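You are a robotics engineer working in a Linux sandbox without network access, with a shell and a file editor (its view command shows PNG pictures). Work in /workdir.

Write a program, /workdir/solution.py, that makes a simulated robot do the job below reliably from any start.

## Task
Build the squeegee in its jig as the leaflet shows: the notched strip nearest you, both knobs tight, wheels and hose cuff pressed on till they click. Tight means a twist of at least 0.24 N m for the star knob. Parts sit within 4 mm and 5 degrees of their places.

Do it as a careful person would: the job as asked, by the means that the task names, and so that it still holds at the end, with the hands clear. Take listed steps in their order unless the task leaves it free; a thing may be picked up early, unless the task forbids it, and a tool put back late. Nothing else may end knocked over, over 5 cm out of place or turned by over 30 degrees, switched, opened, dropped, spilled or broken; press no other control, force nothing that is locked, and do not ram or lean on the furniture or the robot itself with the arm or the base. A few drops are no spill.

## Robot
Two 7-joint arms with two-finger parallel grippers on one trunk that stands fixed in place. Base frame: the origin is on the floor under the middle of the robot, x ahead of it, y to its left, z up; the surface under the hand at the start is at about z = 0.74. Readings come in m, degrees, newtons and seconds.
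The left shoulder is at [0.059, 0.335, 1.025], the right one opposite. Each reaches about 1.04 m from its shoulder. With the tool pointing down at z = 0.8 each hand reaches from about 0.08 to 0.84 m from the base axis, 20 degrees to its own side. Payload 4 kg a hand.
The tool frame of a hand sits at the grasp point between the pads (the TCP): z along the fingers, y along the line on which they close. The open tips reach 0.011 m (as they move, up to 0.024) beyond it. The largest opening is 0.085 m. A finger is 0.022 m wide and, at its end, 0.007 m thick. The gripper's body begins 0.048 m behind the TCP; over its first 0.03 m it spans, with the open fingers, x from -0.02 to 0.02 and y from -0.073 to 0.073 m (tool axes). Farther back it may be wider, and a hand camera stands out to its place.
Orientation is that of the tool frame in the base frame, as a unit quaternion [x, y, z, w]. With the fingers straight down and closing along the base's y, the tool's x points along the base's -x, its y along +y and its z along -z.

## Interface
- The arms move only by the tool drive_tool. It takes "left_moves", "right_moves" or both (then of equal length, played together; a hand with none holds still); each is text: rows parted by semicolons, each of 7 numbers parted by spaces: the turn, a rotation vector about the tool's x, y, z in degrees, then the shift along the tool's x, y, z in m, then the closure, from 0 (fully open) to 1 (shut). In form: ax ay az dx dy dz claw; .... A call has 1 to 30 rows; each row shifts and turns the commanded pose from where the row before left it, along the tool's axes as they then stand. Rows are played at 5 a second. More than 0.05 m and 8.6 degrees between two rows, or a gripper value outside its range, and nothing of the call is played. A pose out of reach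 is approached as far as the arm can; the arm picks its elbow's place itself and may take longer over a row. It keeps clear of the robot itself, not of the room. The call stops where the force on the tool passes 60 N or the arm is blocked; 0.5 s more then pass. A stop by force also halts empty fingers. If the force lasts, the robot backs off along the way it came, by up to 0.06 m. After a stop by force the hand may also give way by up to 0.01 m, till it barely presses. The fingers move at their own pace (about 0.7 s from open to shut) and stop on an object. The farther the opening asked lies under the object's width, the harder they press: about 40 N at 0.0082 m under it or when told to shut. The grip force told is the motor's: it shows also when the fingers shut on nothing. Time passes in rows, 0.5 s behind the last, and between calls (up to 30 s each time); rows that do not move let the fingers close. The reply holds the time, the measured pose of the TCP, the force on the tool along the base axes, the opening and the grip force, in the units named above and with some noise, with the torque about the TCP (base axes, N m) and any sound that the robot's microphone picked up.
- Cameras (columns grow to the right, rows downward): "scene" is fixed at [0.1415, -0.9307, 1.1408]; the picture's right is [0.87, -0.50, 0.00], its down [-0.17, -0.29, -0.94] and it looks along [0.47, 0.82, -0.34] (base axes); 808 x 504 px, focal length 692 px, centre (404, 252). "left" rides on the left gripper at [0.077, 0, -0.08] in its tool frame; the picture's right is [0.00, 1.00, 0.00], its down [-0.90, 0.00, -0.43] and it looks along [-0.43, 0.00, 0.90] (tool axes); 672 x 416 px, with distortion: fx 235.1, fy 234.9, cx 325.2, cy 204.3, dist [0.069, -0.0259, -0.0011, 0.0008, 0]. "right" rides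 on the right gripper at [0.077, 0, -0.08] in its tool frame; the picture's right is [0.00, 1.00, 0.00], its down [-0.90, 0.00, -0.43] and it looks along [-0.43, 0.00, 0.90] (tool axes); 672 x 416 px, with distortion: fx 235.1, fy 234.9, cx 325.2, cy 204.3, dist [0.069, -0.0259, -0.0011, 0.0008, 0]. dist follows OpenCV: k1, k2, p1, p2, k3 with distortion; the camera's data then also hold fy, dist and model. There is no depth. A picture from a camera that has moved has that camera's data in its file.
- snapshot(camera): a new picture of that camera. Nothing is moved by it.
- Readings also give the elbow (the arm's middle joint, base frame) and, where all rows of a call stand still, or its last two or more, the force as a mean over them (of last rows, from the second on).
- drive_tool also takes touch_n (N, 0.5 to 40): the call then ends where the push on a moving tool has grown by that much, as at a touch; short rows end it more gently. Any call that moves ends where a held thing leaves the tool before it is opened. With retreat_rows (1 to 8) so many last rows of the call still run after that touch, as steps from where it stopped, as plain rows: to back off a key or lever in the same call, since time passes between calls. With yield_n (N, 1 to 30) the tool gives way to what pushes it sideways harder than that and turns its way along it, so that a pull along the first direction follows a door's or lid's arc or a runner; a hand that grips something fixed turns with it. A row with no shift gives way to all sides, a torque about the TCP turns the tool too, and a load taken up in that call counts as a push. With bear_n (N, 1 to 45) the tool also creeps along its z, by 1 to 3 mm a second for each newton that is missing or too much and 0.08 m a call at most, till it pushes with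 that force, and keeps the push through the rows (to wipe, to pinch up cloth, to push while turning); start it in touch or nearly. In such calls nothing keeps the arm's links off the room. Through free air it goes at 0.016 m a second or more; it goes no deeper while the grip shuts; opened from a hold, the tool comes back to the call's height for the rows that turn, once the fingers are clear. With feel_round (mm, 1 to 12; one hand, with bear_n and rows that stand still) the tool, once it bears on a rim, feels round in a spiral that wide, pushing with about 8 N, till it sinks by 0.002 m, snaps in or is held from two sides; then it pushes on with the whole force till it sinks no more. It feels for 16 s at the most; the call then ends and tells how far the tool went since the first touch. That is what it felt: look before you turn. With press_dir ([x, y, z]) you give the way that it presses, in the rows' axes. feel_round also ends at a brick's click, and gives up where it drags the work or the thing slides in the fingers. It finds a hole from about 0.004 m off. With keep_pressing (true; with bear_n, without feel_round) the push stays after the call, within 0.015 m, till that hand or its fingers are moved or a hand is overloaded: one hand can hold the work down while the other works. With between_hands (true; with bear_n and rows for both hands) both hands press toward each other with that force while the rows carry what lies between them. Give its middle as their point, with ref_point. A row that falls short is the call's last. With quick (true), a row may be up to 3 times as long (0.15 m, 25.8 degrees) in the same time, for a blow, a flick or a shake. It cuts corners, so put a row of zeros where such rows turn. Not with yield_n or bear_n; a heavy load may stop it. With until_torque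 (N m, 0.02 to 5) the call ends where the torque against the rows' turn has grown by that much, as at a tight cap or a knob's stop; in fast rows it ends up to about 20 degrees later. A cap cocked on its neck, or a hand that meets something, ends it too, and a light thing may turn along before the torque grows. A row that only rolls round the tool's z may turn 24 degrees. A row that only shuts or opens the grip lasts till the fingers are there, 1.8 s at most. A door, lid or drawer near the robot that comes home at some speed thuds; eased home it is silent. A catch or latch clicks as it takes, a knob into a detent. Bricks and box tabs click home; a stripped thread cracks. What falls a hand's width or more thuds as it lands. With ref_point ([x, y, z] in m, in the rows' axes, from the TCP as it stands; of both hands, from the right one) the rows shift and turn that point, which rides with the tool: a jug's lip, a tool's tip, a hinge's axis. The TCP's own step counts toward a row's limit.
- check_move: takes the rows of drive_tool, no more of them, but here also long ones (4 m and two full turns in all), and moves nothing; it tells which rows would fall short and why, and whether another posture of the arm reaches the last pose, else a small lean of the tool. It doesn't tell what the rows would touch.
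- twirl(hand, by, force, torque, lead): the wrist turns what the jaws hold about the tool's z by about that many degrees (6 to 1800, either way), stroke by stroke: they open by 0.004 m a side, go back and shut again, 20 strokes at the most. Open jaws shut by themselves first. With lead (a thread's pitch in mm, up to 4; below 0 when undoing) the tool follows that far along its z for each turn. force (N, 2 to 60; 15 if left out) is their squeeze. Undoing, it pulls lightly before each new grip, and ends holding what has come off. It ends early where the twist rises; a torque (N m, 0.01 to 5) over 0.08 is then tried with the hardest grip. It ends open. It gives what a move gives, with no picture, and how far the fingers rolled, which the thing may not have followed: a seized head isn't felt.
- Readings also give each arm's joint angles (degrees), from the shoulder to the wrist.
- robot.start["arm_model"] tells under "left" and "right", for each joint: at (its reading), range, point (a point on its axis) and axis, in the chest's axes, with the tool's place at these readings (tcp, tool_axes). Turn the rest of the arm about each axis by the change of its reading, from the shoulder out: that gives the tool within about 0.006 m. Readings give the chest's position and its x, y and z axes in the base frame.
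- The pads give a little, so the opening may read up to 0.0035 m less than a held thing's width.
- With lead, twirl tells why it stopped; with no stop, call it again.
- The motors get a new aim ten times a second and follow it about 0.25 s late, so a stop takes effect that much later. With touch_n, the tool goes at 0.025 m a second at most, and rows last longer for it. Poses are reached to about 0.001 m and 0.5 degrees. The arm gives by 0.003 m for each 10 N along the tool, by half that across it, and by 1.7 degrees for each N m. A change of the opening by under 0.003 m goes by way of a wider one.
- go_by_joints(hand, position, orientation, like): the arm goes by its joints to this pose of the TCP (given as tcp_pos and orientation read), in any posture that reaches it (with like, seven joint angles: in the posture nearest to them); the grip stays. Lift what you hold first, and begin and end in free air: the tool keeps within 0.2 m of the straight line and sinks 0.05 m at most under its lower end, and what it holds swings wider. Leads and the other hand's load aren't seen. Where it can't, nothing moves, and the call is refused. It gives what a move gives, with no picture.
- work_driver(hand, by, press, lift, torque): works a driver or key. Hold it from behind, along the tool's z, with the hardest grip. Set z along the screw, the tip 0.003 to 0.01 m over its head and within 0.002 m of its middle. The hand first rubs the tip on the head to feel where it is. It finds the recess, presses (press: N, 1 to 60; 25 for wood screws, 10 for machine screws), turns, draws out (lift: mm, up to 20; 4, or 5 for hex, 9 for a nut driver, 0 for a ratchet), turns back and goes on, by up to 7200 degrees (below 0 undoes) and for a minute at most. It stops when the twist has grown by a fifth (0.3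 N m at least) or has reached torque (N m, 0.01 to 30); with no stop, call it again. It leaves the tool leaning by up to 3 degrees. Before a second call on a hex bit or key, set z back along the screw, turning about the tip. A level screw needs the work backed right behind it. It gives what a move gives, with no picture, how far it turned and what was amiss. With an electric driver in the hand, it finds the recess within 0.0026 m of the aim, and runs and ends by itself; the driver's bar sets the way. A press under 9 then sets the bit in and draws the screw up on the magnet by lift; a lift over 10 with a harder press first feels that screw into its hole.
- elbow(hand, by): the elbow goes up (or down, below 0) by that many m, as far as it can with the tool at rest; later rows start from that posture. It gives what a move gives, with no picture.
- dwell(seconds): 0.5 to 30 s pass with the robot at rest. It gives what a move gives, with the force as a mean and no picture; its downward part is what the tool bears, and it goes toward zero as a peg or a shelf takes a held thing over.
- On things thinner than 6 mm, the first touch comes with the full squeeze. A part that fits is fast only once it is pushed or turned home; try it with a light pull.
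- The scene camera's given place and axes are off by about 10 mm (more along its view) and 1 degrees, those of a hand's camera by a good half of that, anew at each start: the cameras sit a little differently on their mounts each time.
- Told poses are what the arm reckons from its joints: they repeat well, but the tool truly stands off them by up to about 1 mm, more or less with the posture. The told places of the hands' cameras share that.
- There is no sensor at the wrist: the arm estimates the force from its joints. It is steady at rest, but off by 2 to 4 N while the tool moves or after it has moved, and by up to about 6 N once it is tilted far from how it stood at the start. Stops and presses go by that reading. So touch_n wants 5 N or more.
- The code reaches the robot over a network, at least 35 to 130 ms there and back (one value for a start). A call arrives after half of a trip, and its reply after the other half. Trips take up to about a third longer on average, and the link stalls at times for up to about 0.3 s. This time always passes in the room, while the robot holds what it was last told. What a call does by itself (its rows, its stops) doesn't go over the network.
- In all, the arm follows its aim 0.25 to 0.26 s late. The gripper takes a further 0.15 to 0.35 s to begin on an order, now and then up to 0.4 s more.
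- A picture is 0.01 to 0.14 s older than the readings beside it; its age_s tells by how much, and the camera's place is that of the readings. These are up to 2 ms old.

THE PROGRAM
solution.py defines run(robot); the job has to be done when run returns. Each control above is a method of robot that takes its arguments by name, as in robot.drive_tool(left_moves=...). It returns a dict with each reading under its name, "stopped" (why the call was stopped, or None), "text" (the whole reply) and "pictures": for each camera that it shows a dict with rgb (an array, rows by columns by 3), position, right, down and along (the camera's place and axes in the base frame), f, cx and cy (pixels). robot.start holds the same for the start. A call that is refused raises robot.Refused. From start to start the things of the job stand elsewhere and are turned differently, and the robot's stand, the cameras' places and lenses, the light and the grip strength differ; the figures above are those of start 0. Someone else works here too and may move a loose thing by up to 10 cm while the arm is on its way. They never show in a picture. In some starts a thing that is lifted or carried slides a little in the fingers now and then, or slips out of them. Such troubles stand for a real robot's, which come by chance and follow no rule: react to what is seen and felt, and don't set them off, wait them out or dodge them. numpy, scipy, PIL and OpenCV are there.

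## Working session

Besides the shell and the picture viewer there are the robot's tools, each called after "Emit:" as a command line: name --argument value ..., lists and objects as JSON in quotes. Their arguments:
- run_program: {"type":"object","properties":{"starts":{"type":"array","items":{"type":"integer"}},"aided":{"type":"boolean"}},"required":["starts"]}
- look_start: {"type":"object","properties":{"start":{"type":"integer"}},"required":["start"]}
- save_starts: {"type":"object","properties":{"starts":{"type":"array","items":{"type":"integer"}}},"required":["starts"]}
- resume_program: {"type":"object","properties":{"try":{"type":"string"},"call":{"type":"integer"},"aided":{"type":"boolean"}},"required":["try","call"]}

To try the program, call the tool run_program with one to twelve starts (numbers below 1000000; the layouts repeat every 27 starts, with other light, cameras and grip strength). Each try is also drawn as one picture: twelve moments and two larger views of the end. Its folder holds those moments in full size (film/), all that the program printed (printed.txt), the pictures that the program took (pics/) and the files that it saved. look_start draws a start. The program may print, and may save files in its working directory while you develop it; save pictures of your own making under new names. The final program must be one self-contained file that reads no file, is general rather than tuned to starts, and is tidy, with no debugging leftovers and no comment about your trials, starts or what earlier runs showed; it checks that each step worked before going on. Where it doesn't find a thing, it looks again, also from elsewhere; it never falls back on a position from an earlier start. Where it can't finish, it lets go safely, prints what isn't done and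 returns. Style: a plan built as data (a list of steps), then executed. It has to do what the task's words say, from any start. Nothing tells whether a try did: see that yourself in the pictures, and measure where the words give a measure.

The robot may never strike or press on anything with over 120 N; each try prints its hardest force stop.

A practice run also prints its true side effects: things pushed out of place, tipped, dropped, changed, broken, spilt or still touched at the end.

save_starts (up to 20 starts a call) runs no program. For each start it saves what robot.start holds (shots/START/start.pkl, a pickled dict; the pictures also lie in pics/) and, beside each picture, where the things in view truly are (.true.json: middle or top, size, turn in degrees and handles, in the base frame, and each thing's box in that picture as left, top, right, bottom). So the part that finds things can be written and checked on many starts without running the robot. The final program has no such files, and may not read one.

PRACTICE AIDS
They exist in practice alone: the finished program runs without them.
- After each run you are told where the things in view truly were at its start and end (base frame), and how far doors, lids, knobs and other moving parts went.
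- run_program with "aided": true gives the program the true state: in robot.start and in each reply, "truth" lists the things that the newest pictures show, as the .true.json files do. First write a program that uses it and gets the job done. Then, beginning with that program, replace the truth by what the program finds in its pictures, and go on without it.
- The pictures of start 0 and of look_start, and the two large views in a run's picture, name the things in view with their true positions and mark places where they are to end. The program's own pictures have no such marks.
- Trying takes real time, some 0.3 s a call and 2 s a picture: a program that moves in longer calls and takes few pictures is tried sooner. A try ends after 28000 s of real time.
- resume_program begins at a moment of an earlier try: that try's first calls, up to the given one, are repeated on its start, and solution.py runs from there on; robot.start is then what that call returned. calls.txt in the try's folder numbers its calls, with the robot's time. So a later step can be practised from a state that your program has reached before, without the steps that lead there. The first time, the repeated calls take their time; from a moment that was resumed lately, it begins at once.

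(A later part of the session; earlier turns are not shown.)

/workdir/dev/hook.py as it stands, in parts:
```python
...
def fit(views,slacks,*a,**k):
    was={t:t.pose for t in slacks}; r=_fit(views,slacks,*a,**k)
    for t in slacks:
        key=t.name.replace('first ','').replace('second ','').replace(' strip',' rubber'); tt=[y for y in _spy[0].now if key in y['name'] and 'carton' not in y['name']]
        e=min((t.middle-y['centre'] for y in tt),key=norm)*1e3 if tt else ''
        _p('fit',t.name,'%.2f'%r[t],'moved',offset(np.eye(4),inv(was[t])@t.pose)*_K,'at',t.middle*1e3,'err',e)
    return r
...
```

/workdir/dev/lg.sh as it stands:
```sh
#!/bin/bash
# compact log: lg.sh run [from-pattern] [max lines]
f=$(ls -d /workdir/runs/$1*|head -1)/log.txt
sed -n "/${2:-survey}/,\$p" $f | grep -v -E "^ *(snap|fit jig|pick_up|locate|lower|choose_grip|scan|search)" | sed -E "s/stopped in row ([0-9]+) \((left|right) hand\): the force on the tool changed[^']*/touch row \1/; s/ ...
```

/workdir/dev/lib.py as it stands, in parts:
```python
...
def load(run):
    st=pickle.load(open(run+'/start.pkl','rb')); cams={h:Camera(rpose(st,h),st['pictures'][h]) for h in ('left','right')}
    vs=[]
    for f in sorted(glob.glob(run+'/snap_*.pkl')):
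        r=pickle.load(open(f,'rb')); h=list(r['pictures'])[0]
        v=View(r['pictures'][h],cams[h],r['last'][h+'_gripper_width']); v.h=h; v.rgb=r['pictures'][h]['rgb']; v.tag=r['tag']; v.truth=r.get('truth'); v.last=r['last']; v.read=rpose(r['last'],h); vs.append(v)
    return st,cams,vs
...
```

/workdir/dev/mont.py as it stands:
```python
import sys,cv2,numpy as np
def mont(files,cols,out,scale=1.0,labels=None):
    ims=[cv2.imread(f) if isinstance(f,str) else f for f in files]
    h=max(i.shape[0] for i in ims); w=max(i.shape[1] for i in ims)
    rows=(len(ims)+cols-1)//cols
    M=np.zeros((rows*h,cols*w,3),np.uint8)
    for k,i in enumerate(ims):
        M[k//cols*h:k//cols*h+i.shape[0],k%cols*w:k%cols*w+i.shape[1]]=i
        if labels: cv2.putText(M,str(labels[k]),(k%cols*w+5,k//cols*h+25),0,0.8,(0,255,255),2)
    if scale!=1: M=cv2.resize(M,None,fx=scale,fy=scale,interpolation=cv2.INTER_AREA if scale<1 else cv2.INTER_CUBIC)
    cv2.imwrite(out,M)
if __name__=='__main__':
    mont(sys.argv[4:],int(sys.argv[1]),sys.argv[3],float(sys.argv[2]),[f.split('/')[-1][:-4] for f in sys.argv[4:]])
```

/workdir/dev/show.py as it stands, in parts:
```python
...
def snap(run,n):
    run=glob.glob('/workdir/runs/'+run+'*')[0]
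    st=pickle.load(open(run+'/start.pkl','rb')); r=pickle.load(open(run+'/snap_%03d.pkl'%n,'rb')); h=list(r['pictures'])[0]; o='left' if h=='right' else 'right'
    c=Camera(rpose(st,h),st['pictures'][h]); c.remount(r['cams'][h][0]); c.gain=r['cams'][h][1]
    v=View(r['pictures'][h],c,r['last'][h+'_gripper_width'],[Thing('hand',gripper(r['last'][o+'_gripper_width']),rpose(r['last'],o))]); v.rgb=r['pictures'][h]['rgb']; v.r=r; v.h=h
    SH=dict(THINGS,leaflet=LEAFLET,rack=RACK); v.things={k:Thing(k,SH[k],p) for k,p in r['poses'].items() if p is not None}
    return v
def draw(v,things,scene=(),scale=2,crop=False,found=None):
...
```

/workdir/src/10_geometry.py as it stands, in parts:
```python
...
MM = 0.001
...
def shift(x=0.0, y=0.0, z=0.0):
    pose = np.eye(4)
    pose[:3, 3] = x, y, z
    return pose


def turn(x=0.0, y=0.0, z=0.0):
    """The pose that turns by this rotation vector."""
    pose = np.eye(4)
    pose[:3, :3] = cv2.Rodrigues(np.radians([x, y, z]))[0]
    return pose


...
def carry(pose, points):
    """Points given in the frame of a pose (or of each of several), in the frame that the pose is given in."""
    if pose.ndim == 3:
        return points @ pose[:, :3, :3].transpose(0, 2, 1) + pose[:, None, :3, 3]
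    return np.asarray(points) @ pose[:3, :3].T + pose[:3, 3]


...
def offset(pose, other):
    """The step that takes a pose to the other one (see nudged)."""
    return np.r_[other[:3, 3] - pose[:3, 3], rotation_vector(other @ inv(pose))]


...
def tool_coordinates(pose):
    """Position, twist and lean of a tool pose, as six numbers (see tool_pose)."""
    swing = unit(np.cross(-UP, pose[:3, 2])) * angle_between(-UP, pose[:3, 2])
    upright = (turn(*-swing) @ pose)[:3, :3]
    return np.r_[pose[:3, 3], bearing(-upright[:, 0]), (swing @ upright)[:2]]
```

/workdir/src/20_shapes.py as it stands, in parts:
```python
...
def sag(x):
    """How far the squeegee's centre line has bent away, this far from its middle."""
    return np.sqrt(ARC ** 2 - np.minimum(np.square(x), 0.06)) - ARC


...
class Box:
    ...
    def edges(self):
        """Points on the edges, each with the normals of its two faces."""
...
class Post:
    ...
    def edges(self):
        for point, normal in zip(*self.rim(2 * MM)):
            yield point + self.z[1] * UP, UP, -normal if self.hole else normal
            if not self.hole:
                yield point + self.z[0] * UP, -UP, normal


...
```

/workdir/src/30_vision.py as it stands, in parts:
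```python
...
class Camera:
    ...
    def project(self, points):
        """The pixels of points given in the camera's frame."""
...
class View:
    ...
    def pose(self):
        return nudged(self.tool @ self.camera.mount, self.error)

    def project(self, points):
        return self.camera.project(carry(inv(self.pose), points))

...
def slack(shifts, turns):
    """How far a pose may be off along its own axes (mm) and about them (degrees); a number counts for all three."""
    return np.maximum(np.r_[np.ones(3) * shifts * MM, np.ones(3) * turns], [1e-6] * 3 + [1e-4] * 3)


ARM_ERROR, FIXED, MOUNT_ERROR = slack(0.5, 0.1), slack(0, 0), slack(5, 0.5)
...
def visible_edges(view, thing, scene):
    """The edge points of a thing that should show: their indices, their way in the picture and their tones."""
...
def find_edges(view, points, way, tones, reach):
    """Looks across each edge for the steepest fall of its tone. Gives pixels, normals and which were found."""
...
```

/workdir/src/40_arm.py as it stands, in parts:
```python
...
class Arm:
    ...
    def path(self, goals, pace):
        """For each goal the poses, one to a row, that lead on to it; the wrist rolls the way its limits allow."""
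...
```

```bash
cd /workdir && cat > dev/t8.py <<'E'
import pickle,glob,sys,numpy as np
for run in sorted(glob.glob('/workdir/runs/017_*')):
    out=[]
    for f in sorted(glob.glob(run+'/snap_*.pkl')):
        r=pickle.load(open(f,'rb'))
        if r['tag']=='line_up':
            h=list(r['pictures'])[0]; l=r['last']; x='%.1f/%.0f'%(l[h+'_gripper_width']*1e3,l[h+'_grasp_force'])
            if not out or out[-1]!=x: out.append(x)
    print(run[-8:],' '.join(out))
E
python3 dev/t8.py
```

```text
_start10 52.5/35 9.6/35 9.3/35 9.3/34 9.3/35 9.3/34 9.3/35 52.5/35 31.7/34 43.5/35 42.9/34 32.3/35
_start12 52.5/42 9.1/41 9.1/42 52.5/41
_start16 52.3/42 9.1/43 52.3/43 31.7/43 43.2/43 43.7/42 33.6/42
_start19 52.6/35 9.4/35 9.4/34 52.6/35 31.7/35 31.7/34 42.5/34 43.2/34 33.1/35
7_start2 52.5/33 9.1/33 52.5/32 31.7/32 31.7/33 43.9/32 43.7/32 32.5/32
_start20 52.5/44 9.3/45 52.5/45 52.5/44 31.5/45 44.1/44 43.5/45 32.4/45
_start22 52.5/44 9.1/44 52.5/43 31.5/44 32.5/44 31.8/44
_start23 52.5/31 52.5/32
_start24 52.0/25 8.7/25 9.2/25 52.4/25 31.5/25 32.4/25 32.0/25
_start26 52.4/29 9.2/29 52.4/29 31.7/29 32.8/28 31.7/29
7_start3 52.5/30 9.2/30 9.2/29 9.2/30 52.5/30 31.4/30 31.8/30 32.6/30
7_start7 52.4/31 9.2/30 9.2/31 9.2/30 52.4/30 31.5/31 43.9/31
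```

```bash
cd /workdir && grep -n -A22 "install second wheel (t=944.5" runs/017_start7/log.txt | cut -c1-150; grep -n -A30 "install first knob" runs/017_start12/log.txt | head -50 | cut -c1-170
```

```text
390: install second wheel (t=944.5 cpu=54)
391-   pick_up second wheel (t=944.5 cpu=54)
392-     locate second wheel (t=944.5 cpu=54)
393-       snap 103 right call 346
394-       snap 104 right call 348
395-       fit second wheel 0.00 moved [0. 0. 0. 0. 0. 0.] at [ 501.97 -154.82  766.33] err [-125.03   35.18  -25.67]
396-       snap 105 right call 350
397-       snap 106 right call 352
398-       TROUBLE the right camera finds no place to look from
399-     TROUBLE the right camera finds no place to look from
400-   TROUBLE the right camera finds no place to look from
401- withdraw (t=959.0 cpu=60)
402- install second wheel (t=965.3 cpu=60)
403-   pick_up second wheel (t=965.3 cpu=60)
404-     locate second wheel (t=965.3 cpu=60)
405-       snap 107 right call 355
406-       snap 108 right call 357
407-       fit second wheel 0.00 moved [0. 0. 0. 0. 0. 0.] at [ 501.97 -154.82  766.33] err [-125.03   35.18  -25.67]
408-       snap 109 right call 359
409-       snap 110 right call 361
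410-       TROUBLE the right camera finds no place to look from
411-     TROUBLE the right camera finds no place to look from
412-   TROUBLE the right camera finds no place to look from
202: install first knob (t=322.6 cpu=41)
203-   pick_up first knob (t=322.6 cpu=41)
204-     locate first knob (t=322.6 cpu=41)
205-       snap 56 right call 186
206-       snap 57 right call 188
207-       fit first knob 0.84 moved [ 0.39 -0.01  0.04  0.05  0.02 -0.51] at [ 489.03 -449.35  751.54] err [1.03 0.65 0.54]
208-     choose_grip first knob (t=329.1 cpu=42)
209-       -> right [ 486.81 -447.61  772.39 -145.66    0.05    0.02] cost 0.0 True open 0.043 []
210-     close_on right first knob (t=331.3 cpu=42)
211-       snap 58 right call 190
212-       fit first knob 0.87 moved [-0.05 -0.5  -0.14 -0.07  0.01  0.01] at [ 488.82 -449.79  751.39] err [0.82 0.21 0.39]
213-       TROUBLE the fingers did not get round the first knob
214-     TROUBLE the fingers did not get round the first knob
215-   TROUBLE the fingers did not get round the first knob
216- withdraw (t=340.9 cpu=42)
217: install first knob (t=342.5 cpu=42)
218-   pick_up first knob (t=342.5 cpu=42)
219-     locate first knob (t=342.5 cpu=42)
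220-       snap 59 right call 199
221-       snap 60 right call 201
222-       fit first knob 0.00 moved [ 0.  0.  0.  0. -0. -0.] at [ 488.82 -449.79  751.39] err [10.82 75.21  0.39]
223-       snap 61 right call 205
224-       TROUBLE the right camera finds no place to look from
225-     TROUBLE the right camera finds no place to look from
226-   TROUBLE the right camera finds no place to look from
227- withdraw (t=354.9 cpu=46)
228: install first knob (t=360.7 cpu=46)
229-   pick_up first knob (t=360.7 cpu=46)
230-     locate first knob (t=360.7 cpu=46)
231-       snap 62 right call 208
232-       snap 63 right call 210
233-       fit first knob 0.00 moved [ 0.  0.  0.  0. -0. -0.] at [ 488.82 -449.79  751.39] err [10.82 75.21  0.39]
234-       snap 64 right call 212
235-       TROUBLE the right camera finds no place to look from
236-     TROUBLE the right camera finds no place to look from
237-   TROUBLE the right camera finds no place to look from
238- withdraw (t=368.0 cpu=49)
239: install first knob (t=377.6 cpu=49)
240-   pick_up first knob (t=377.6 cpu=49)
241-     locate first knob (t=377.6 cpu=49)
242-       snap 65 right call 216
243-       snap 66 right call 218
244-       fit first knob 0.00 moved [ 0.  0.  0.  0. -0. -0.] at [ 488.82 -449.79  751.39] err [10.82 75.21  0.39]
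245-       snap 67 right call 220
246-       TROUBLE the right camera finds no place to look from
247-     TROUBLE the right camera finds no place to look from
248-   TROUBLE the right camera finds no place to look from
249- withdraw (t=386.6 cpu=53)
250: install first knob (t=392.3 cpu=53)
251-   pick_up first knob (t=392.3 cpu=53)
```

```bash
cd /workdir && dev/lg.sh 017_start23 "install notched" 34; dev/lg.sh 017_start10 "install notched" 60 | cut -c1-130
```

```text
 install notched strip (t=157.0)
 fit notched strip 0.80 moved [ 0.98 0.01 0.75 0.02 -0.13 -0.4 ] at [627.21 343.15 752.76] err [ 0.21 0.15 -0.24]
 -> left [561.53 354.61 772.04 172.46 -6.79 6.56] cost 0.5 False open 0.053 []
 close_on left notched strip (t=165.5)
 fit notched strip 0.83 moved [-0.5 1.85 -0.81 -0.1 0.01 0.12] at [627.59 342.53 754.73] err [ 0.59 -0.47 1.73]
 hand_over left (t=174.7)
 fit notched strip 0.63 moved [ 1.29 -2.14 -1.28 -1.37 0.24 0.19] at [450.84 77.53 925.53] err [ 0.84 0.53 -1.47]
 close_on right notched strip (t=192.2)
 fit notched strip 0.51 moved [-2.79 -0.54 -0.97 0.47 -0.66 0.96] at [447.98 77.71 924.26] err [-2.02 0.71 -1.74]
 TROUBLE the fingers did not get round the notched strip
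 TROUBLE the fingers did not get round the notched strip
 TROUBLE the fingers did not get round the notched strip
 withdraw (t=203.8)
 set_down left (t=208.2)
 [108 left t=215.1] [425.6 562.6 806.6] F [-0.8, -0.6, 1.7] w 0.0429 ['touch row 9']
 TROUBLE the left hand did not arrive: touch row 9's line, as far along as the tool got
 TROUBLE the left hand did not arrive: touch row 9's line, as far along as the tool got
 withdraw (t=215.1)
 set_down left (t=215.1)
 [111 left t=219.2] [424.4 588.2 806.2] F [-1.4, 0.8, 2.6] w 0.0429 ['touch row 9']
 TROUBLE the left hand did not arrive: touch row 9's line, as far along as the tool got
 TROUBLE the left hand did not arrive: touch row 9's line, as far along as the tool got
 withdraw (t=219.2)
 set_down left (t=219.2)
 [114 left t=223.8] [470.2 575.4 806.4] F [-2.2, -0.1, 2.5] w 0.0429 ['touch row 8']
 TROUBLE the left hand did not arrive: touch row 8's line, as far along as the tool got
 TROUBLE the left hand did not arrive: touch row 8's line, as far along as the tool got
 withdraw (t=223.8)
 set_down left (t=223.8)
 [117 left t=227.7] [470. 601.4 806.9] F [-1.4, 0.7, 4.4] w 0.0429 ['touch row 8']
 TROUBLE the left hand did not arrive: touch row 8's line, as far along as the tool got
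 TROUBLE the left hand did not arrive: touch row 8's line, as far along as the tool got
 withdraw (t=227.7)
 set_down left (t=227.7)
 install notched strip (t=192.3)
 fit notched strip 0.76 moved [-0.44 -0.05 -0.36 0.25 0.06 -0.3 ] at [ 440.56 -222.87 761.1 ] err [-0.44 0.13 0.1 ]
 -> right [ 449.76 -224.58 799.64 -100.3 -0.25 0.06] cost 0.0 True open 0.021 []
 close_on right notched strip (t=201.2)
 fit notched strip 0.86 moved [ 0.35 0.37 -0.08 0.16 -0.24 0.02] at [ 440.82 -223.18 760.99] err [-0.18 -0.18 -0.01]
 line_up right frame (t=219.0)
 fit notched strip 0.70 moved [-0.88 -1.74 1.22 -2.57 0.38 -0.05] at [ 529.36 -110.03 832.58] err [ 0.36 -0.03 -0.42]
 fit frame 0.92 moved [ 0.19 0.03 -0.02 -0.01 -0.01 0. ] at [ 538.1 -110.31 789.99] err [ 0.1 -0.31 -0.01]
 -> in hand [-0.88 -1.74 1.22 -2.57 0.38 -0.05] move [ -0.14 0.01 -61.71 -0.46 -2.32 0.08]
 slot right (t=221.7)
 [118 right t=222.5] [ 539.3 -111.5 854.5] F [0.7, 0.1, -0.6] w 0.0096 []
 [119 right t=223.3] [ 539.4 -111.8 854.4] F [0.2, -0.5, -0.2] w 0.0096 []
 [120 right t=226.7] [ 539.2 -113.6 842.9] F [0.2, 0.3, 3.1] w 0.0093 ['touch row 14']
 -> False
 line_up right frame (t=227.8)
 fit notched strip 0.68 moved [ 1.65 0.13 -0.72 -0.29 -2.78 -0. ] at [ 530.47 -112.96 819.93] err [-0.53 0.04 -0.07]
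 fit frame 0.91 moved [ 0.38 0.08 -0.01 -0.01 0. 0.03] at [ 538.19 -110.7 789.98] err [ 0.19 0.3 -0.02]
 -> in hand [ 0.77 -1.64 0.48 -2.86 -2.41 0.01] move [ 0.23 2.37 -49.41 -0.26 -0.15 -0.2 ]
 slot right (t=229.0)
 [125 right t=229.8] [ 538.8 -113.3 854.7] F [-0.2, -0.4, -0.8] w 0.0093 []
 [126 right t=230.5] [ 539.1 -113.3 855. ] F [-0.2, -1.1, -1.0] w 0.0093 []
 [127 right t=233.9] [ 539. -113.3 843.3] F [1.5, 2.9, 1.5] w 0.0093 ['touch row 14']
 -> False
 line_up right frame (t=235.3)
 fit notched strip 0.68 moved [ 2.41 0.17 -0.14 0.13 -2.98 -0.17] at [ 530.04 -112.89 820.74] err [ 0.04 0.11 -0.26]
 fit frame 0.92 moved [ 0.12 0.01 -0.01 -0.01 0. 0. ] at [ 538.2 -110.82 789.98] err [ 0.2 0.18 -0.02]
 -> in hand [ 3.18 -1.47 0.43 -2.73 -5.39 -0.08] move [ -0.19 2.15 -50.22 -0.12 -0.26 0.21]
 slot right (t=236.7)
 [132 right t=237.5] [ 538.4 -113. 855.7] F [1.0, -1.0, -0.7] w 0.0093 []
 [133 right t=238.3] [ 538.4 -114.9 855.4] F [-0.3, -0.2, 0.4] w 0.0093 []
 [134 right t=239.1] [ 538.4 -114.8 855.4] F [0.1, -0.4, 0.3] w 0.0093 []
 [135 right t=242.7] [ 538.1 -116.1 841.9] F [0.2, -0.3, 1.9] w 0.0093 ['touch row 15']
 -> False
 line_up right frame (t=244.0)
 fit notched strip 0.68 moved [ 1.74 -0.31 0.34 -0.05 -3.07 -0.17] at [ 530.06 -112.84 821.31] err [ 0.06 0.16 -0.69]
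 fit frame 0.92 moved [ 0.07 -0.03 -0.01 -0.01 0. -0.02] at [ 538.18 -110.89 789.97] err [ 0.18 0.11 -0.03]
 -> in hand [ 4.88 -1.77 0.95 -2.77 -8.46 -0.17] move [ 1.66 1.66 -50.89 0.36 0.23 -0.24]
 slot right (t=245.5)
 [140 right t=246.3] [ 539.9 -115.8 855.3] F [1.3, -0.8, -0.6] w 0.0093 []
 [141 right t=247.0] [ 539.8 -115.9 854.7] F [0.9, -0.2, 0.5] w 0.0093 []
 [142 right t=247.8] [ 539.8 -115.6 854.5] F [0.3, -0.6, 1.1] w 0.0093 []
 [143 right t=251.4] [ 539.9 -115.4 842.7] F [0.0, 1.9, 1.7] w 0.0093 ['touch row 15']
 -> False
 line_up right frame (t=252.8)
 fit notched strip 0.68 moved [ 2.04 -0.2 0.32 -0.14 -3.15 0.11] at [ 530.6 -113.09 820.01] err [-0.4 -0.09 0.01]
 fit frame 0.92 moved [ 0.06 -0.04 -0.01 -0.01 0. 0. ] at [ 538.14 -110.95 789.96] err [ 0.14 0.05 -0.04]
 -> in hand [ 6.85 -1.95 1.57 -2.93 -11.6 0. ] move [ -0.13 2.82 -49.51 0.25 -0.39 -0.24]
 slot right (t=255.7)
 [150 right t=256.5] [ 538.8 -115.2 854.8] F [0.2, 0.0, 0.1] w 0.0093 []
 [151 right t=257.3] [ 539.2 -116.9 853.9] F [0.8, -1.1, 0.0] w 0.0093 []
 [152 right t=258.0] [ 538.9 -115.3 853.6] F [0.9, -1.2, -0.1] w 0.0093 []
 [153 right t=261.5] [ 539.2 -116.6 842.5] F [0.6, 0.5, 2.0] w 0.0093 ['touch row 14']
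 -> False
 line_up right frame (t=262.9)
 fit notched strip 0.67 moved [ 1.95 0.25 -0.23 -0.01 -2.9 0.02] at [ 530.87 -111.79 820.38] err [-0.13 0.21 -0.62]
 fit frame 0.92 moved [ 0.01 0. -0.01 -0.01 0. 0.01] at [ 538.15 -110.96 789.95] err [ 0.15 0.04 -0.05]
 -> in hand [ 8.81 -1.7 1.73 -2.94 -14.5 0.09] move [ -0.06 -0.03 -49.92 -0.12 0.08 -0.03]
 slot right (t=264.3)
 [158 right t=265.1] [ 539.6 -118. 853.8] F [1.1, -0.6, -1.1] w 0.0093 []
 [159 right t=265.8] [ 539. -119.3 853.4] F [1.1, -0.2, -0.4] w 0.0093 []
```

View /workdir/runs/017_start23/film.png

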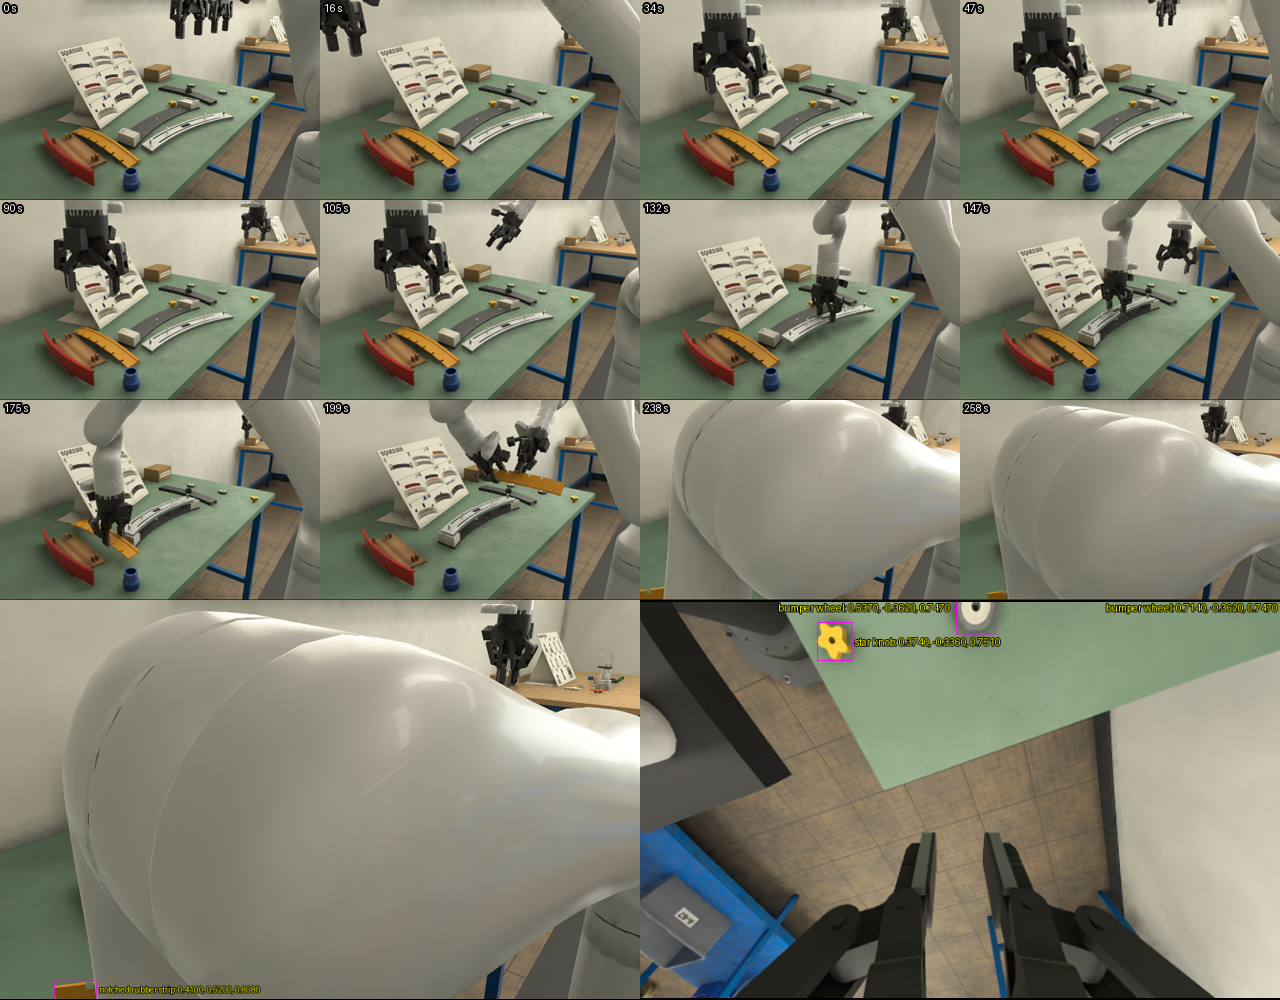

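```bash
cd /workdir && grep -n -A14 "hand_over" runs/017_start23/log.txt | cut -c1-150 | head -16; grep -n -B3 -A3 "line_up" runs/017_start10/log.txt | grep snap | sed -n 4,12p; for s in 2 3 7 10 12 16 19 20 22 24 26; do echo "$s: $(awk '/install (notched|plain)/{p=1; printf "| "} /install cover/{p=0} p&&/in hand/{gsub(/[\[\]]/," "); printf "roll %s ",$7} p&&/^    -> (True|False)/{printf "%s; ",substr($2,1,1)}' runs/017_start$s/log.txt)"; done
```

```text
114:   hand_over left (t=174.7 cpu=29)
115-     snap 34 right call 95
116-     snap 35 left call 96
117-     fit notched strip 0.63 moved [ 1.29 -2.14 -1.28 -1.37  0.24  0.19] at [450.84  77.53 925.53] err [ 0.84  0.53 -1.47]
118-     close_on right notched strip (t=192.2 cpu=30)
119-       snap 36 right call 98
120-       fit notched strip 0.51 moved [-2.79 -0.54 -0.97  0.47 -0.66  0.96] at [447.98  77.71 924.26] err [-2.02  0.71 -1.74]
121-       TROUBLE the fingers did not get round the notched strip
122-     TROUBLE the fingers did not get round the notched strip
123-   TROUBLE the fingers did not get round the notched strip
124- withdraw (t=203.8 cpu=30)
125-   set_down left (t=208.2 cpu=30)
126-     [108 drive_tool left t=215.1] [425.6 562.6 806.6] F [-0.8, -0.6, 1.7] w 0.0429 ['stopped in row 9 (left hand): the force on the tool changed 
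127-     TROUBLE the left hand did not arrive: stopped in row 9 (left hand): the force on the tool changed by as much as was asked; the commanded pose
128-   TROUBLE the left hand did not arrive: stopped in row 9 (left hand): the force on the tool changed by as much as was asked; the commanded pose n
112-   snap 35 right call 112
113-   snap 36 left call 114
115-     snap 37 right call 115
125-   snap 38 left call 122
127-     snap 39 right call 123
137-   snap 40 left call 129
139-     snap 41 right call 130
150-   snap 42 left call 137
152-     snap 43 right call 138
2: | roll -1.26 | roll 1.18 
3: | roll 0.06 | roll -0.75 roll -2.06 | roll 0.85 roll 0.37 roll -0.13 roll -0.21 
7: | roll 0.76 | roll 0.95 roll 1.39 
10: | roll -2.57 roll -2.86 roll -2.73 roll -2.77 roll -2.93 roll -2.94 roll -1.78 roll -2.13 | roll 0.43 roll 0.53 | roll -0.24 
12: | roll 0.94 | roll 0.45 
16: | roll -2.17 | roll 0.45 
19: | roll -0.17 | roll -0.15 
20: | roll 0.76 | roll 1.07 roll 0.73 
22: | roll 1.2 roll 1.17 roll 1.19 roll 0.31 | roll 0.88 
24: | roll 0.99 | roll 0.98 
26: | roll 0.94 | | roll -0.16 
```

```bash
cd /workdir && cat > dev/t9.py <<'E'
import sys; sys.path.insert(0,'/workdir/dev')
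from show import *
def zoom(v,things,scene,centre,half=45,scale=7):
    im=draw(v,things,scene,scale); c=(v.project(np.array([centre]))[0]+.5)*scale
    return cv2.getRectSubPix(im,(2*half*scale,2*half*scale),tuple(map(float,c)))
if __name__=='__main__':
    ims=[];labs=[]
    for n in (38,39,40,41):
        v=snap('017_start10',n); T=snap('017_start10',n+(2 if n%2==0 else 1)).things
        # pose of the strip as fitted in that line-up
        w=snap('017_start10',n+(1 if n%2==0 else 0)); s=w.things['notched strip']; fit([w,snap('017_start10',n-n%2)],{s:slack((4,1,3),(1,4,.6))},list(w.things.values()),(8,5,3,1.5,1))
        for e in (1,-1):
            ims.append(zoom(v,[s,w.things['frame']],list(w.things.values()),carry(s.pose,[.14*e,-.017,0]),40,6)); labs.append('%d %d'%(n,e))
    mont(ims,4,'/workdir/dev/m.png',1,labs)
E
python3 dev/t9.py; python3 - <<'E'
import cv2,pickle,sys
sys.path.insert(0,'/workdir/dev'); from mont import mont
ims=[list(pickle.load(open('/workdir/runs/017_start10/snap_%03d.pkl'%n,'rb'))['pictures'].values())[0]['rgb'][:,:,::-1].copy() for n in (36,37)]
ims+=[list(pickle.load(open('/workdir/runs/017_start23/snap_%03d.pkl'%n,'rb'))['pictures'].values())[0]['rgb'][:,:,::-1].copy() for n in (34,36)]
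mont(ims,2,'/workdir/dev/u.png',1.3,['10:36','10:37','23:34','23:36'])
E
```

```text
(no output)
```

View /workdir/dev/u.png

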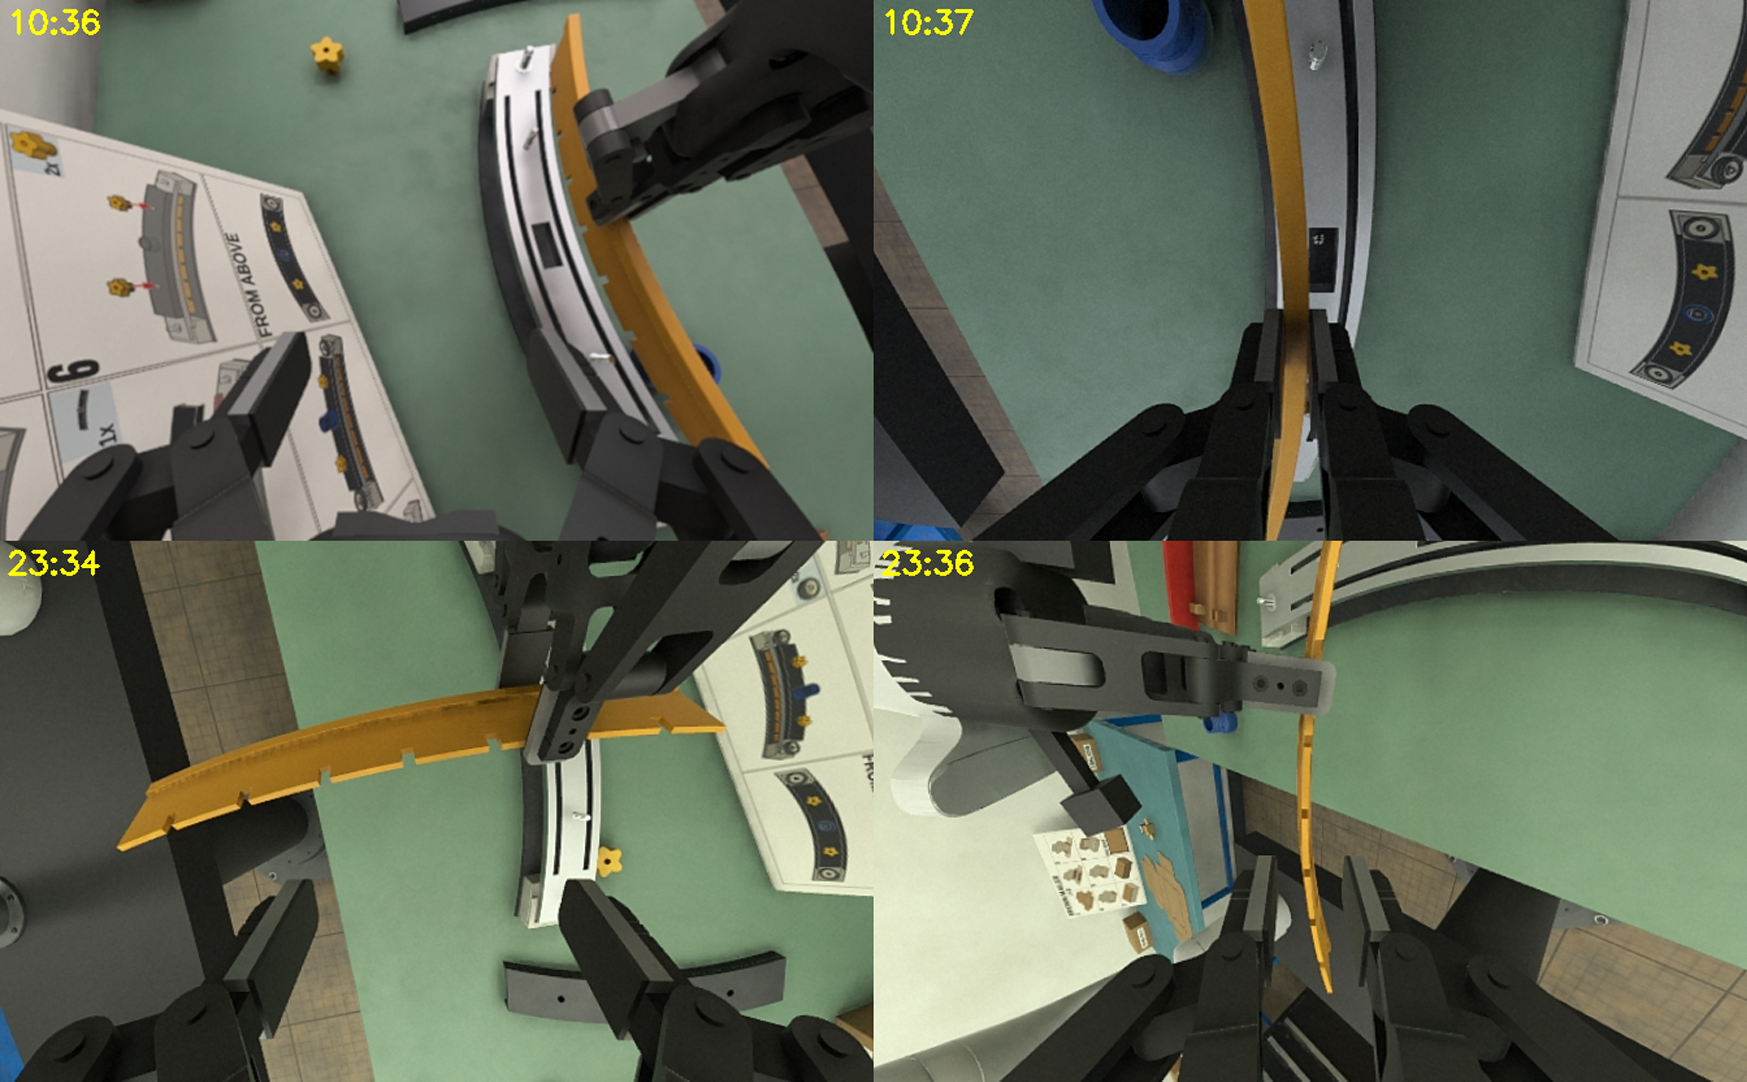

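View /workdir/dev/m.png

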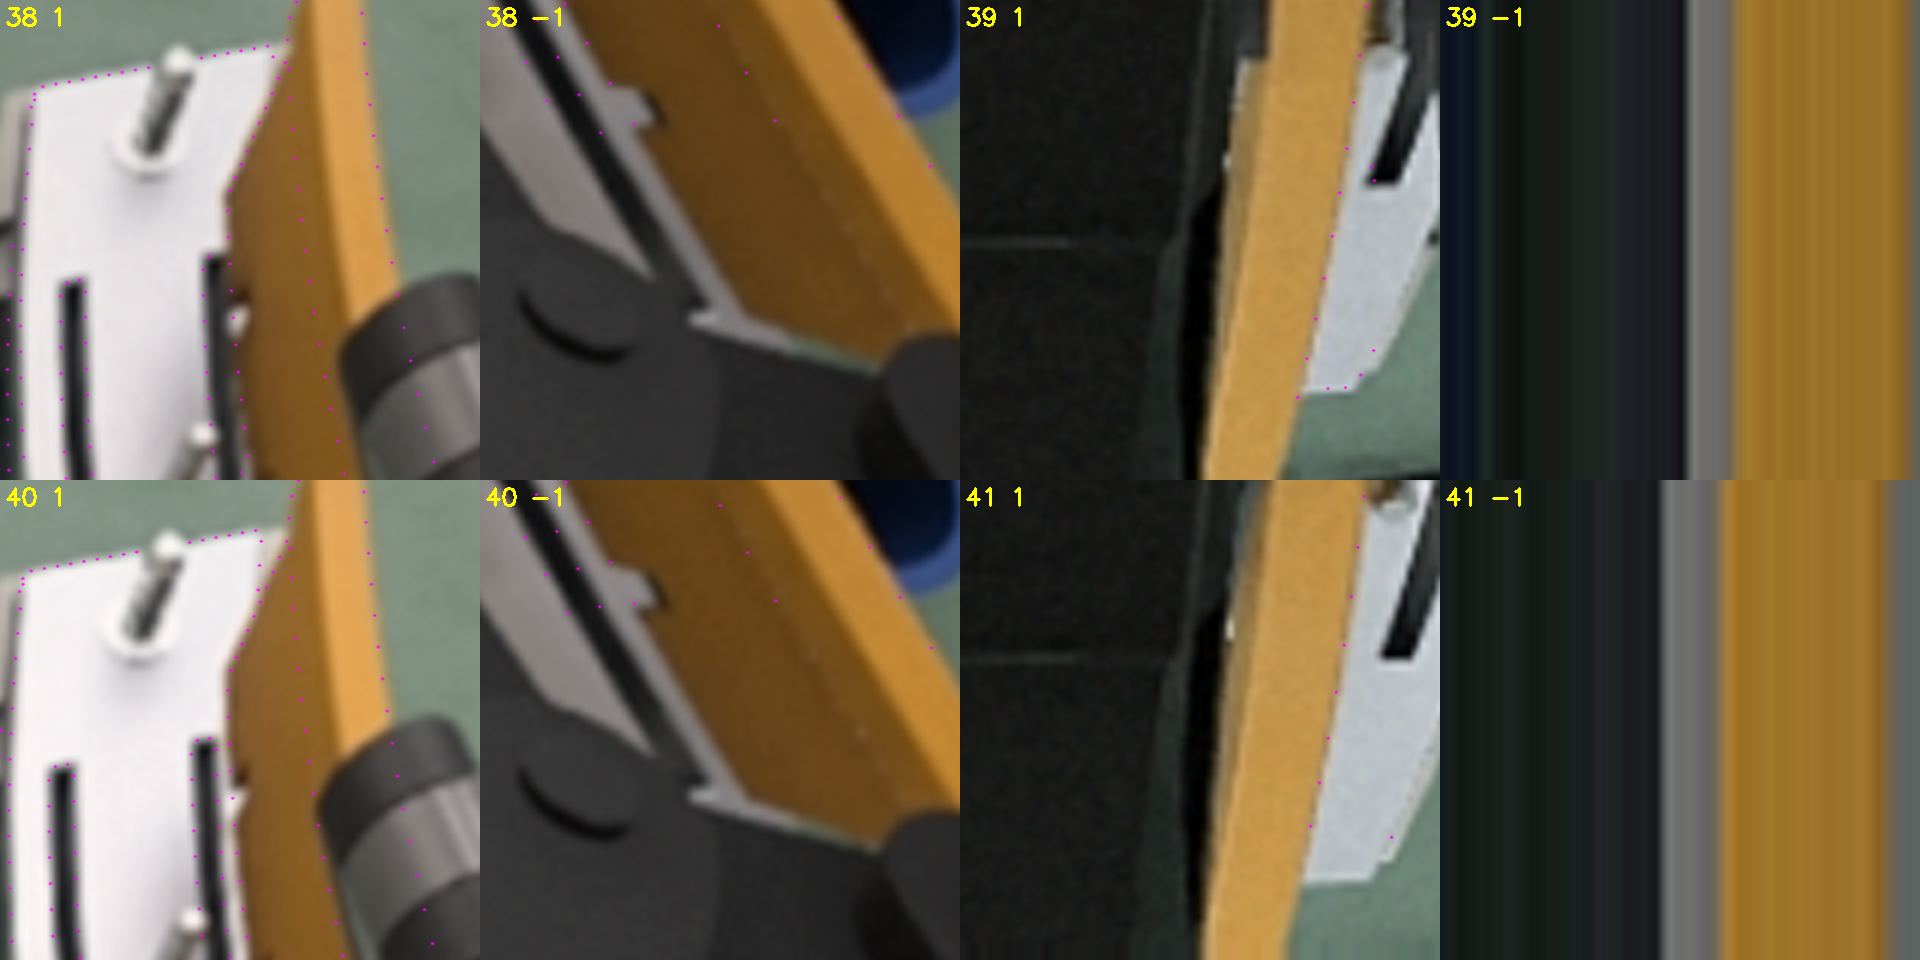

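```bash
cd /workdir && cat > dev/t10.py <<'E'
import sys; sys.path.insert(0,'/workdir/dev')
from show import *
for run in sorted(glob.glob('/workdir/runs/017_*')):
    rn=run.split('/')[-1]+'/'; fs=sorted(glob.glob(run+'/snap_*.pkl')); out=[]
    for n,f in enumerate(fs,1):
        r=pickle.load(open(f,'rb'))
        h=list(r['pictures'])[0]
        if r['tag']=='line_up' and r['last'][h+'_gripper_width']<.012:
            tr=[t for t in r['truth'] if 'rubber' in t['name'] and t['centre'][2]>.81]
            if tr:
                if run.endswith('t10') and not out: print(tr[0])
                out.append('%d:%s'%(n,tr[0]['tilt']))
    print(rn,' '.join(out))
E
python3 dev/t10.py
```

```text
{'name': 'notched rubber strip', 'centre': [0.529, -0.11, 0.833], 'size': [0.3, 0.028, 0.043], 'yaw': -90.0, 'tilt': 2, 'foot_top_z': [0.81, 0.856]}
017_start10/ 37:2 39:2 41:2 43:2 45:1 47:2 49:3 51:2 58:1 60:2 68:0
017_start12/ 34:0 45:0
017_start16/ 37:2 45:0
017_start19/ 37:1 45:1
017_start2/ 42:1 50:0
017_start20/ 40:0 48:0 50:4
017_start22/ 34:1 36:4 38:4 40:2 48:0
017_start23/ 
017_start24/ 46:1 57:1
017_start26/ 34:0 50:1
017_start3/ 36:1 44:0 46:1 48:7 62:0 64:4 66:2 68:1
017_start7/ 36:1 44:0 46:3
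```

```bash
cd /workdir && cat > dev/t10.py <<'E'
import sys; sys.path.insert(0,'/workdir/dev')
from show import *
rn=sys.argv[1]; name=sys.argv[2]
for n in map(int,sys.argv[3].split(',')):
    v=snap(rn,n); u=snap(rn,n-1); s=v.things[name]; sc=list(v.things.values()); f=v.things['frame']; j=v.things['jig']
    a=fit([v,u],{s:slack((4,1,3),(1,4,.6)),f:slack((0.7, 0.7, 0.1), (0.1, 0.03, 0.2)),j:FIXED},sc,(8,5,3,1.5,1))
    tr=[t for t in v.r['truth'] if name.split()[0] in t['name']][0]; z=carry(s.pose,s.shape.skin)[:,2]
    print(n,'%.2f'%a[s],'rel frame',offset(np.eye(4),inv(f.pose@shift(0,-.015 if 'not' in name else .015,.012))@s.pose)*K,'z %.1f %.1f'%(z.min()*1e3,z.max()*1e3),'| truth',tr['tilt'],tr['yaw'],tr['foot_top_z'],tr['centre'],s.middle*1e3, 'verr',v.error*K,u.error*K)
E
python3 dev/t10.py 017_start10 'notched strip' 37,39,41,43,45,47,49,51,58,60
```

```text
37 0.70 rel frame [-0.46 -2.25 26.72 -2.31  0.47 -0.08] z 810.2 855.8 | truth 2 -90.0 [0.81, 0.856] [0.529, -0.11, 0.833] [ 529.36 -110.03  832.58] verr [-0.09  0.09 -0.09  0.04  0.02  0.03] [ 0.12 -0.11  0.18 -0.04 -0.04 -0.04]
39 0.68 rel frame [ 2.1  -0.42 14.42 -0.15  0.26  0.2 ] z 797.8 842.1 | truth 2 -90.0 [0.798, 0.842] [0.531, -0.113, 0.82] [ 530.47 -112.96  819.93] verr [-0.09  0.21  0.2   0.04 -0.01  0.01] [ 0.21  0.02  0.04 -0.04 -0.05 -0.02]
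41 0.68 rel frame [ 2.03 -0.92 15.22 -0.26  0.13 -0.21] z 799.0 842.6 | truth 2 -90.0 [0.799, 0.843] [0.53, -0.113, 0.821] [ 530.04 -112.89  820.74] verr [-0.04  0.13  0.1   0.   -0.    0.01] [ 0.21 -0.02  0.01 -0.04 -0.05 -0.02]
43 0.68 rel frame [ 2.01 -0.69 15.87  0.23 -0.36  0.24] z 798.8 843.7 | truth 2 -90.0 [0.798, 0.845] [0.53, -0.113, 0.822] [ 530.06 -112.84  821.31] verr [ 0.08  0.24  0.05  0.03 -0.01  0.02] [ 0.21 -0.06  0.05 -0.05 -0.05 -0.02]
45 0.68 rel frame [ 2.17 -0.36 14.48 -0.39 -0.25  0.23] z 797.9 842.3 | truth 1 -90.0 [0.798, 0.843] [0.531, -0.113, 0.82] [ 530.6  -113.09  820.01] verr [-0.04  0.21  0.17  0.02  0.    0.01] [ 0.18 -0.07  0.06 -0.05 -0.05 -0.02]
47 0.67 rel frame [ 0.75  0.09 14.93  0.08  0.12  0.03] z 798.6 842.2 | truth 2 -90.0 [0.799, 0.843] [0.531, -0.112, 0.821] [ 530.87 -111.79  820.38] verr [-0.08  0.13  0.04  0.01  0.    0.01] [ 0.17 -0.05  0.09 -0.04 -0.03 -0.01]
49 0.68 rel frame [ 3.59  0.46 15.49  1.07  1.22 -0.24] z 795.8 845.4 | truth 3 -90.0 [0.796, 0.846] [0.531, -0.115, 0.821] [ 530.87 -114.94  820.75] verr [-0.13  0.12  0.18  0.01  0.01  0.01] [ 0.15 -0.07  0.03 -0.04 -0.04 -0.02]
51 0.68 rel frame [ 0.84 -1.21 15.69 -0.06 -0.26 -0.28] z 799.0 843.3 | truth 2 -90.0 [0.799, 0.844] [0.531, -0.111, 0.821] [ 530.52 -111.72  821.15] verr [-0.09  0.29 -0.03  0.02 -0.    0.03] [ 0.15 -0.06  0.06 -0.03 -0.04 -0.  ]
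58 0.67 rel frame [ 0.88  0.43 26.61  0.66 -0.25 -0.07] z 809.7 854.0 | truth 1 -90.0 [0.809, 0.855] [0.532, -0.112, 0.832] [ 531.68 -112.2   831.93] verr [ 0.28 -0.13 -0.2  -0.06 -0.03  0.06] [-0.22 -0.    0.46 -0.07  0.04 -0.02]
60 0.68 rel frame [ 2.42 -1.28 14.41 -0.24  0.81 -0.16] z 796.3 843.6 | truth 2 -90.0 [0.797, 0.844] [0.53, -0.114, 0.82] [ 530.28 -114.15  819.86] verr [-0.02 -0.25 -0.11 -0.06 -0.    0.08] [-0.17 -0.03  0.45 -0.07  0.04 -0.02]
```

```bash
cd /workdir && cat > dev/t11.py <<'E'
import sys; sys.path.insert(0,'/workdir/dev')
from show import *
rn=sys.argv[1]; name=sys.argv[2]
for n in map(int,sys.argv[3].split(',')):
  for r0 in (-3,0,3):
    v=snap(rn,n); u=snap(rn,n-1); s=v.things[name]; sc=list(v.things.values()); f=v.things['frame']; j=v.things['jig']
    s.pose=s.pose@shift(z=.04)@turn(x=r0)@shift(z=-.04)
    a=fit([v,u],{s:slack((4,1,3),(3,4,.6)),f:slack((0.7, 0.7, 0.1), (0.1, 0.03, 0.2)),j:FIXED},sc,(8,5,3,1.5,1))
    print(n,r0,'%.2f'%a[s],'rel frame',offset(np.eye(4),inv(f.pose@shift(0,-.015 if 'not' in name else .015,.012))@s.pose)*K, 'tool',tool_coordinates(v.tool)[3:])
  for w in (v,u):
    i,way,tones=visible_edges(w,s,sc); P=s.shape.edges[0][i]; q,nn,hit,_=find_edges(w,carry(s.pose,P),way,tones,1.5*MM); miss=((q-w.project(carry(s.pose,P)))*nn).sum(1)
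    key=np.round(np.c_[P[:,1]-sag(P[:,0]),P[:,2]]*1e3,1); lon=abs(P[:,0])<.1499
    print('   ',w.h,' '.join('(%s,%s): n%d hit%d %.2f;'%(*k,m.sum(),(m&hit).sum(),np.median(miss[m&hit]) if (m&hit).any() else 0) for k in np.unique(key[lon],axis=0) for m in [(key==k).all(1)&lon]))
E
python3 dev/t11.py 017_start10 'notched strip' 37,39,47
```

```text
37 -3 0.70 rel frame [-0.26 -2.58 26.5  -2.79  0.49 -0.08] tool [-89.92  -0.22   0.21]
37 0 0.70 rel frame [-0.48 -2.43 26.62 -2.61  0.46 -0.06] tool [-89.92  -0.22   0.21]
37 3 0.69 rel frame [-0.65 -2.28 26.75 -2.43  0.46 -0.04] tool [-89.92  -0.22   0.21]
    right (-4.5,43.0): n13 hit13 -0.17; (4.5,43.0): n25 hit25 -0.15;
    left (-4.5,43.0): n41 hit35 -0.09; (1.7,0.0): n45 hit41 -0.20; (4.5,35.0): n37 hit4 -0.92;
39 -3 0.68 rel frame [ 2.24 -0.66 14.26 -0.46  0.26  0.2 ] tool [-89.54  -2.59   2.83]
39 0 0.68 rel frame [ 2.09 -0.45 14.41 -0.19  0.25  0.2 ] tool [-89.54  -2.59   2.83]
39 3 0.69 rel frame [ 1.98 -0.25 14.55  0.06  0.26  0.21] tool [-89.54  -2.59   2.83]
    right (-4.5,43.0): n13 hit13 -0.19; (4.5,43.0): n24 hit24 -0.14;
    left (-4.5,43.0): n41 hit34 -0.08; (1.7,0.0): n46 hit40 -0.12; (4.5,35.0): n37 hit4 -0.91;
47 -3 0.67 rel frame [ 0.85 -0.12 14.77 -0.18  0.14  0.02] tool [-89.78  -2.86  14.63]
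47 0 0.67 rel frame [ 0.68  0.11 14.94  0.11  0.1   0.04] tool [-89.78  -2.86  14.63]
47 3 0.68 rel frame [ 0.47  0.26 15.09  0.29  0.05  0.07] tool [-89.78  -2.86  14.63]
    right (-4.5,35.0): n4 hit4 -0.19; (-4.5,43.0): n12 hit12 -0.13; (4.5,43.0): n21 hit21 -0.20;
    left (-4.5,43.0): n37 hit28 -0.09; (1.7,0.0): n46 hit39 -0.14; (4.5,35.0): n35 hit4 -0.86;
```

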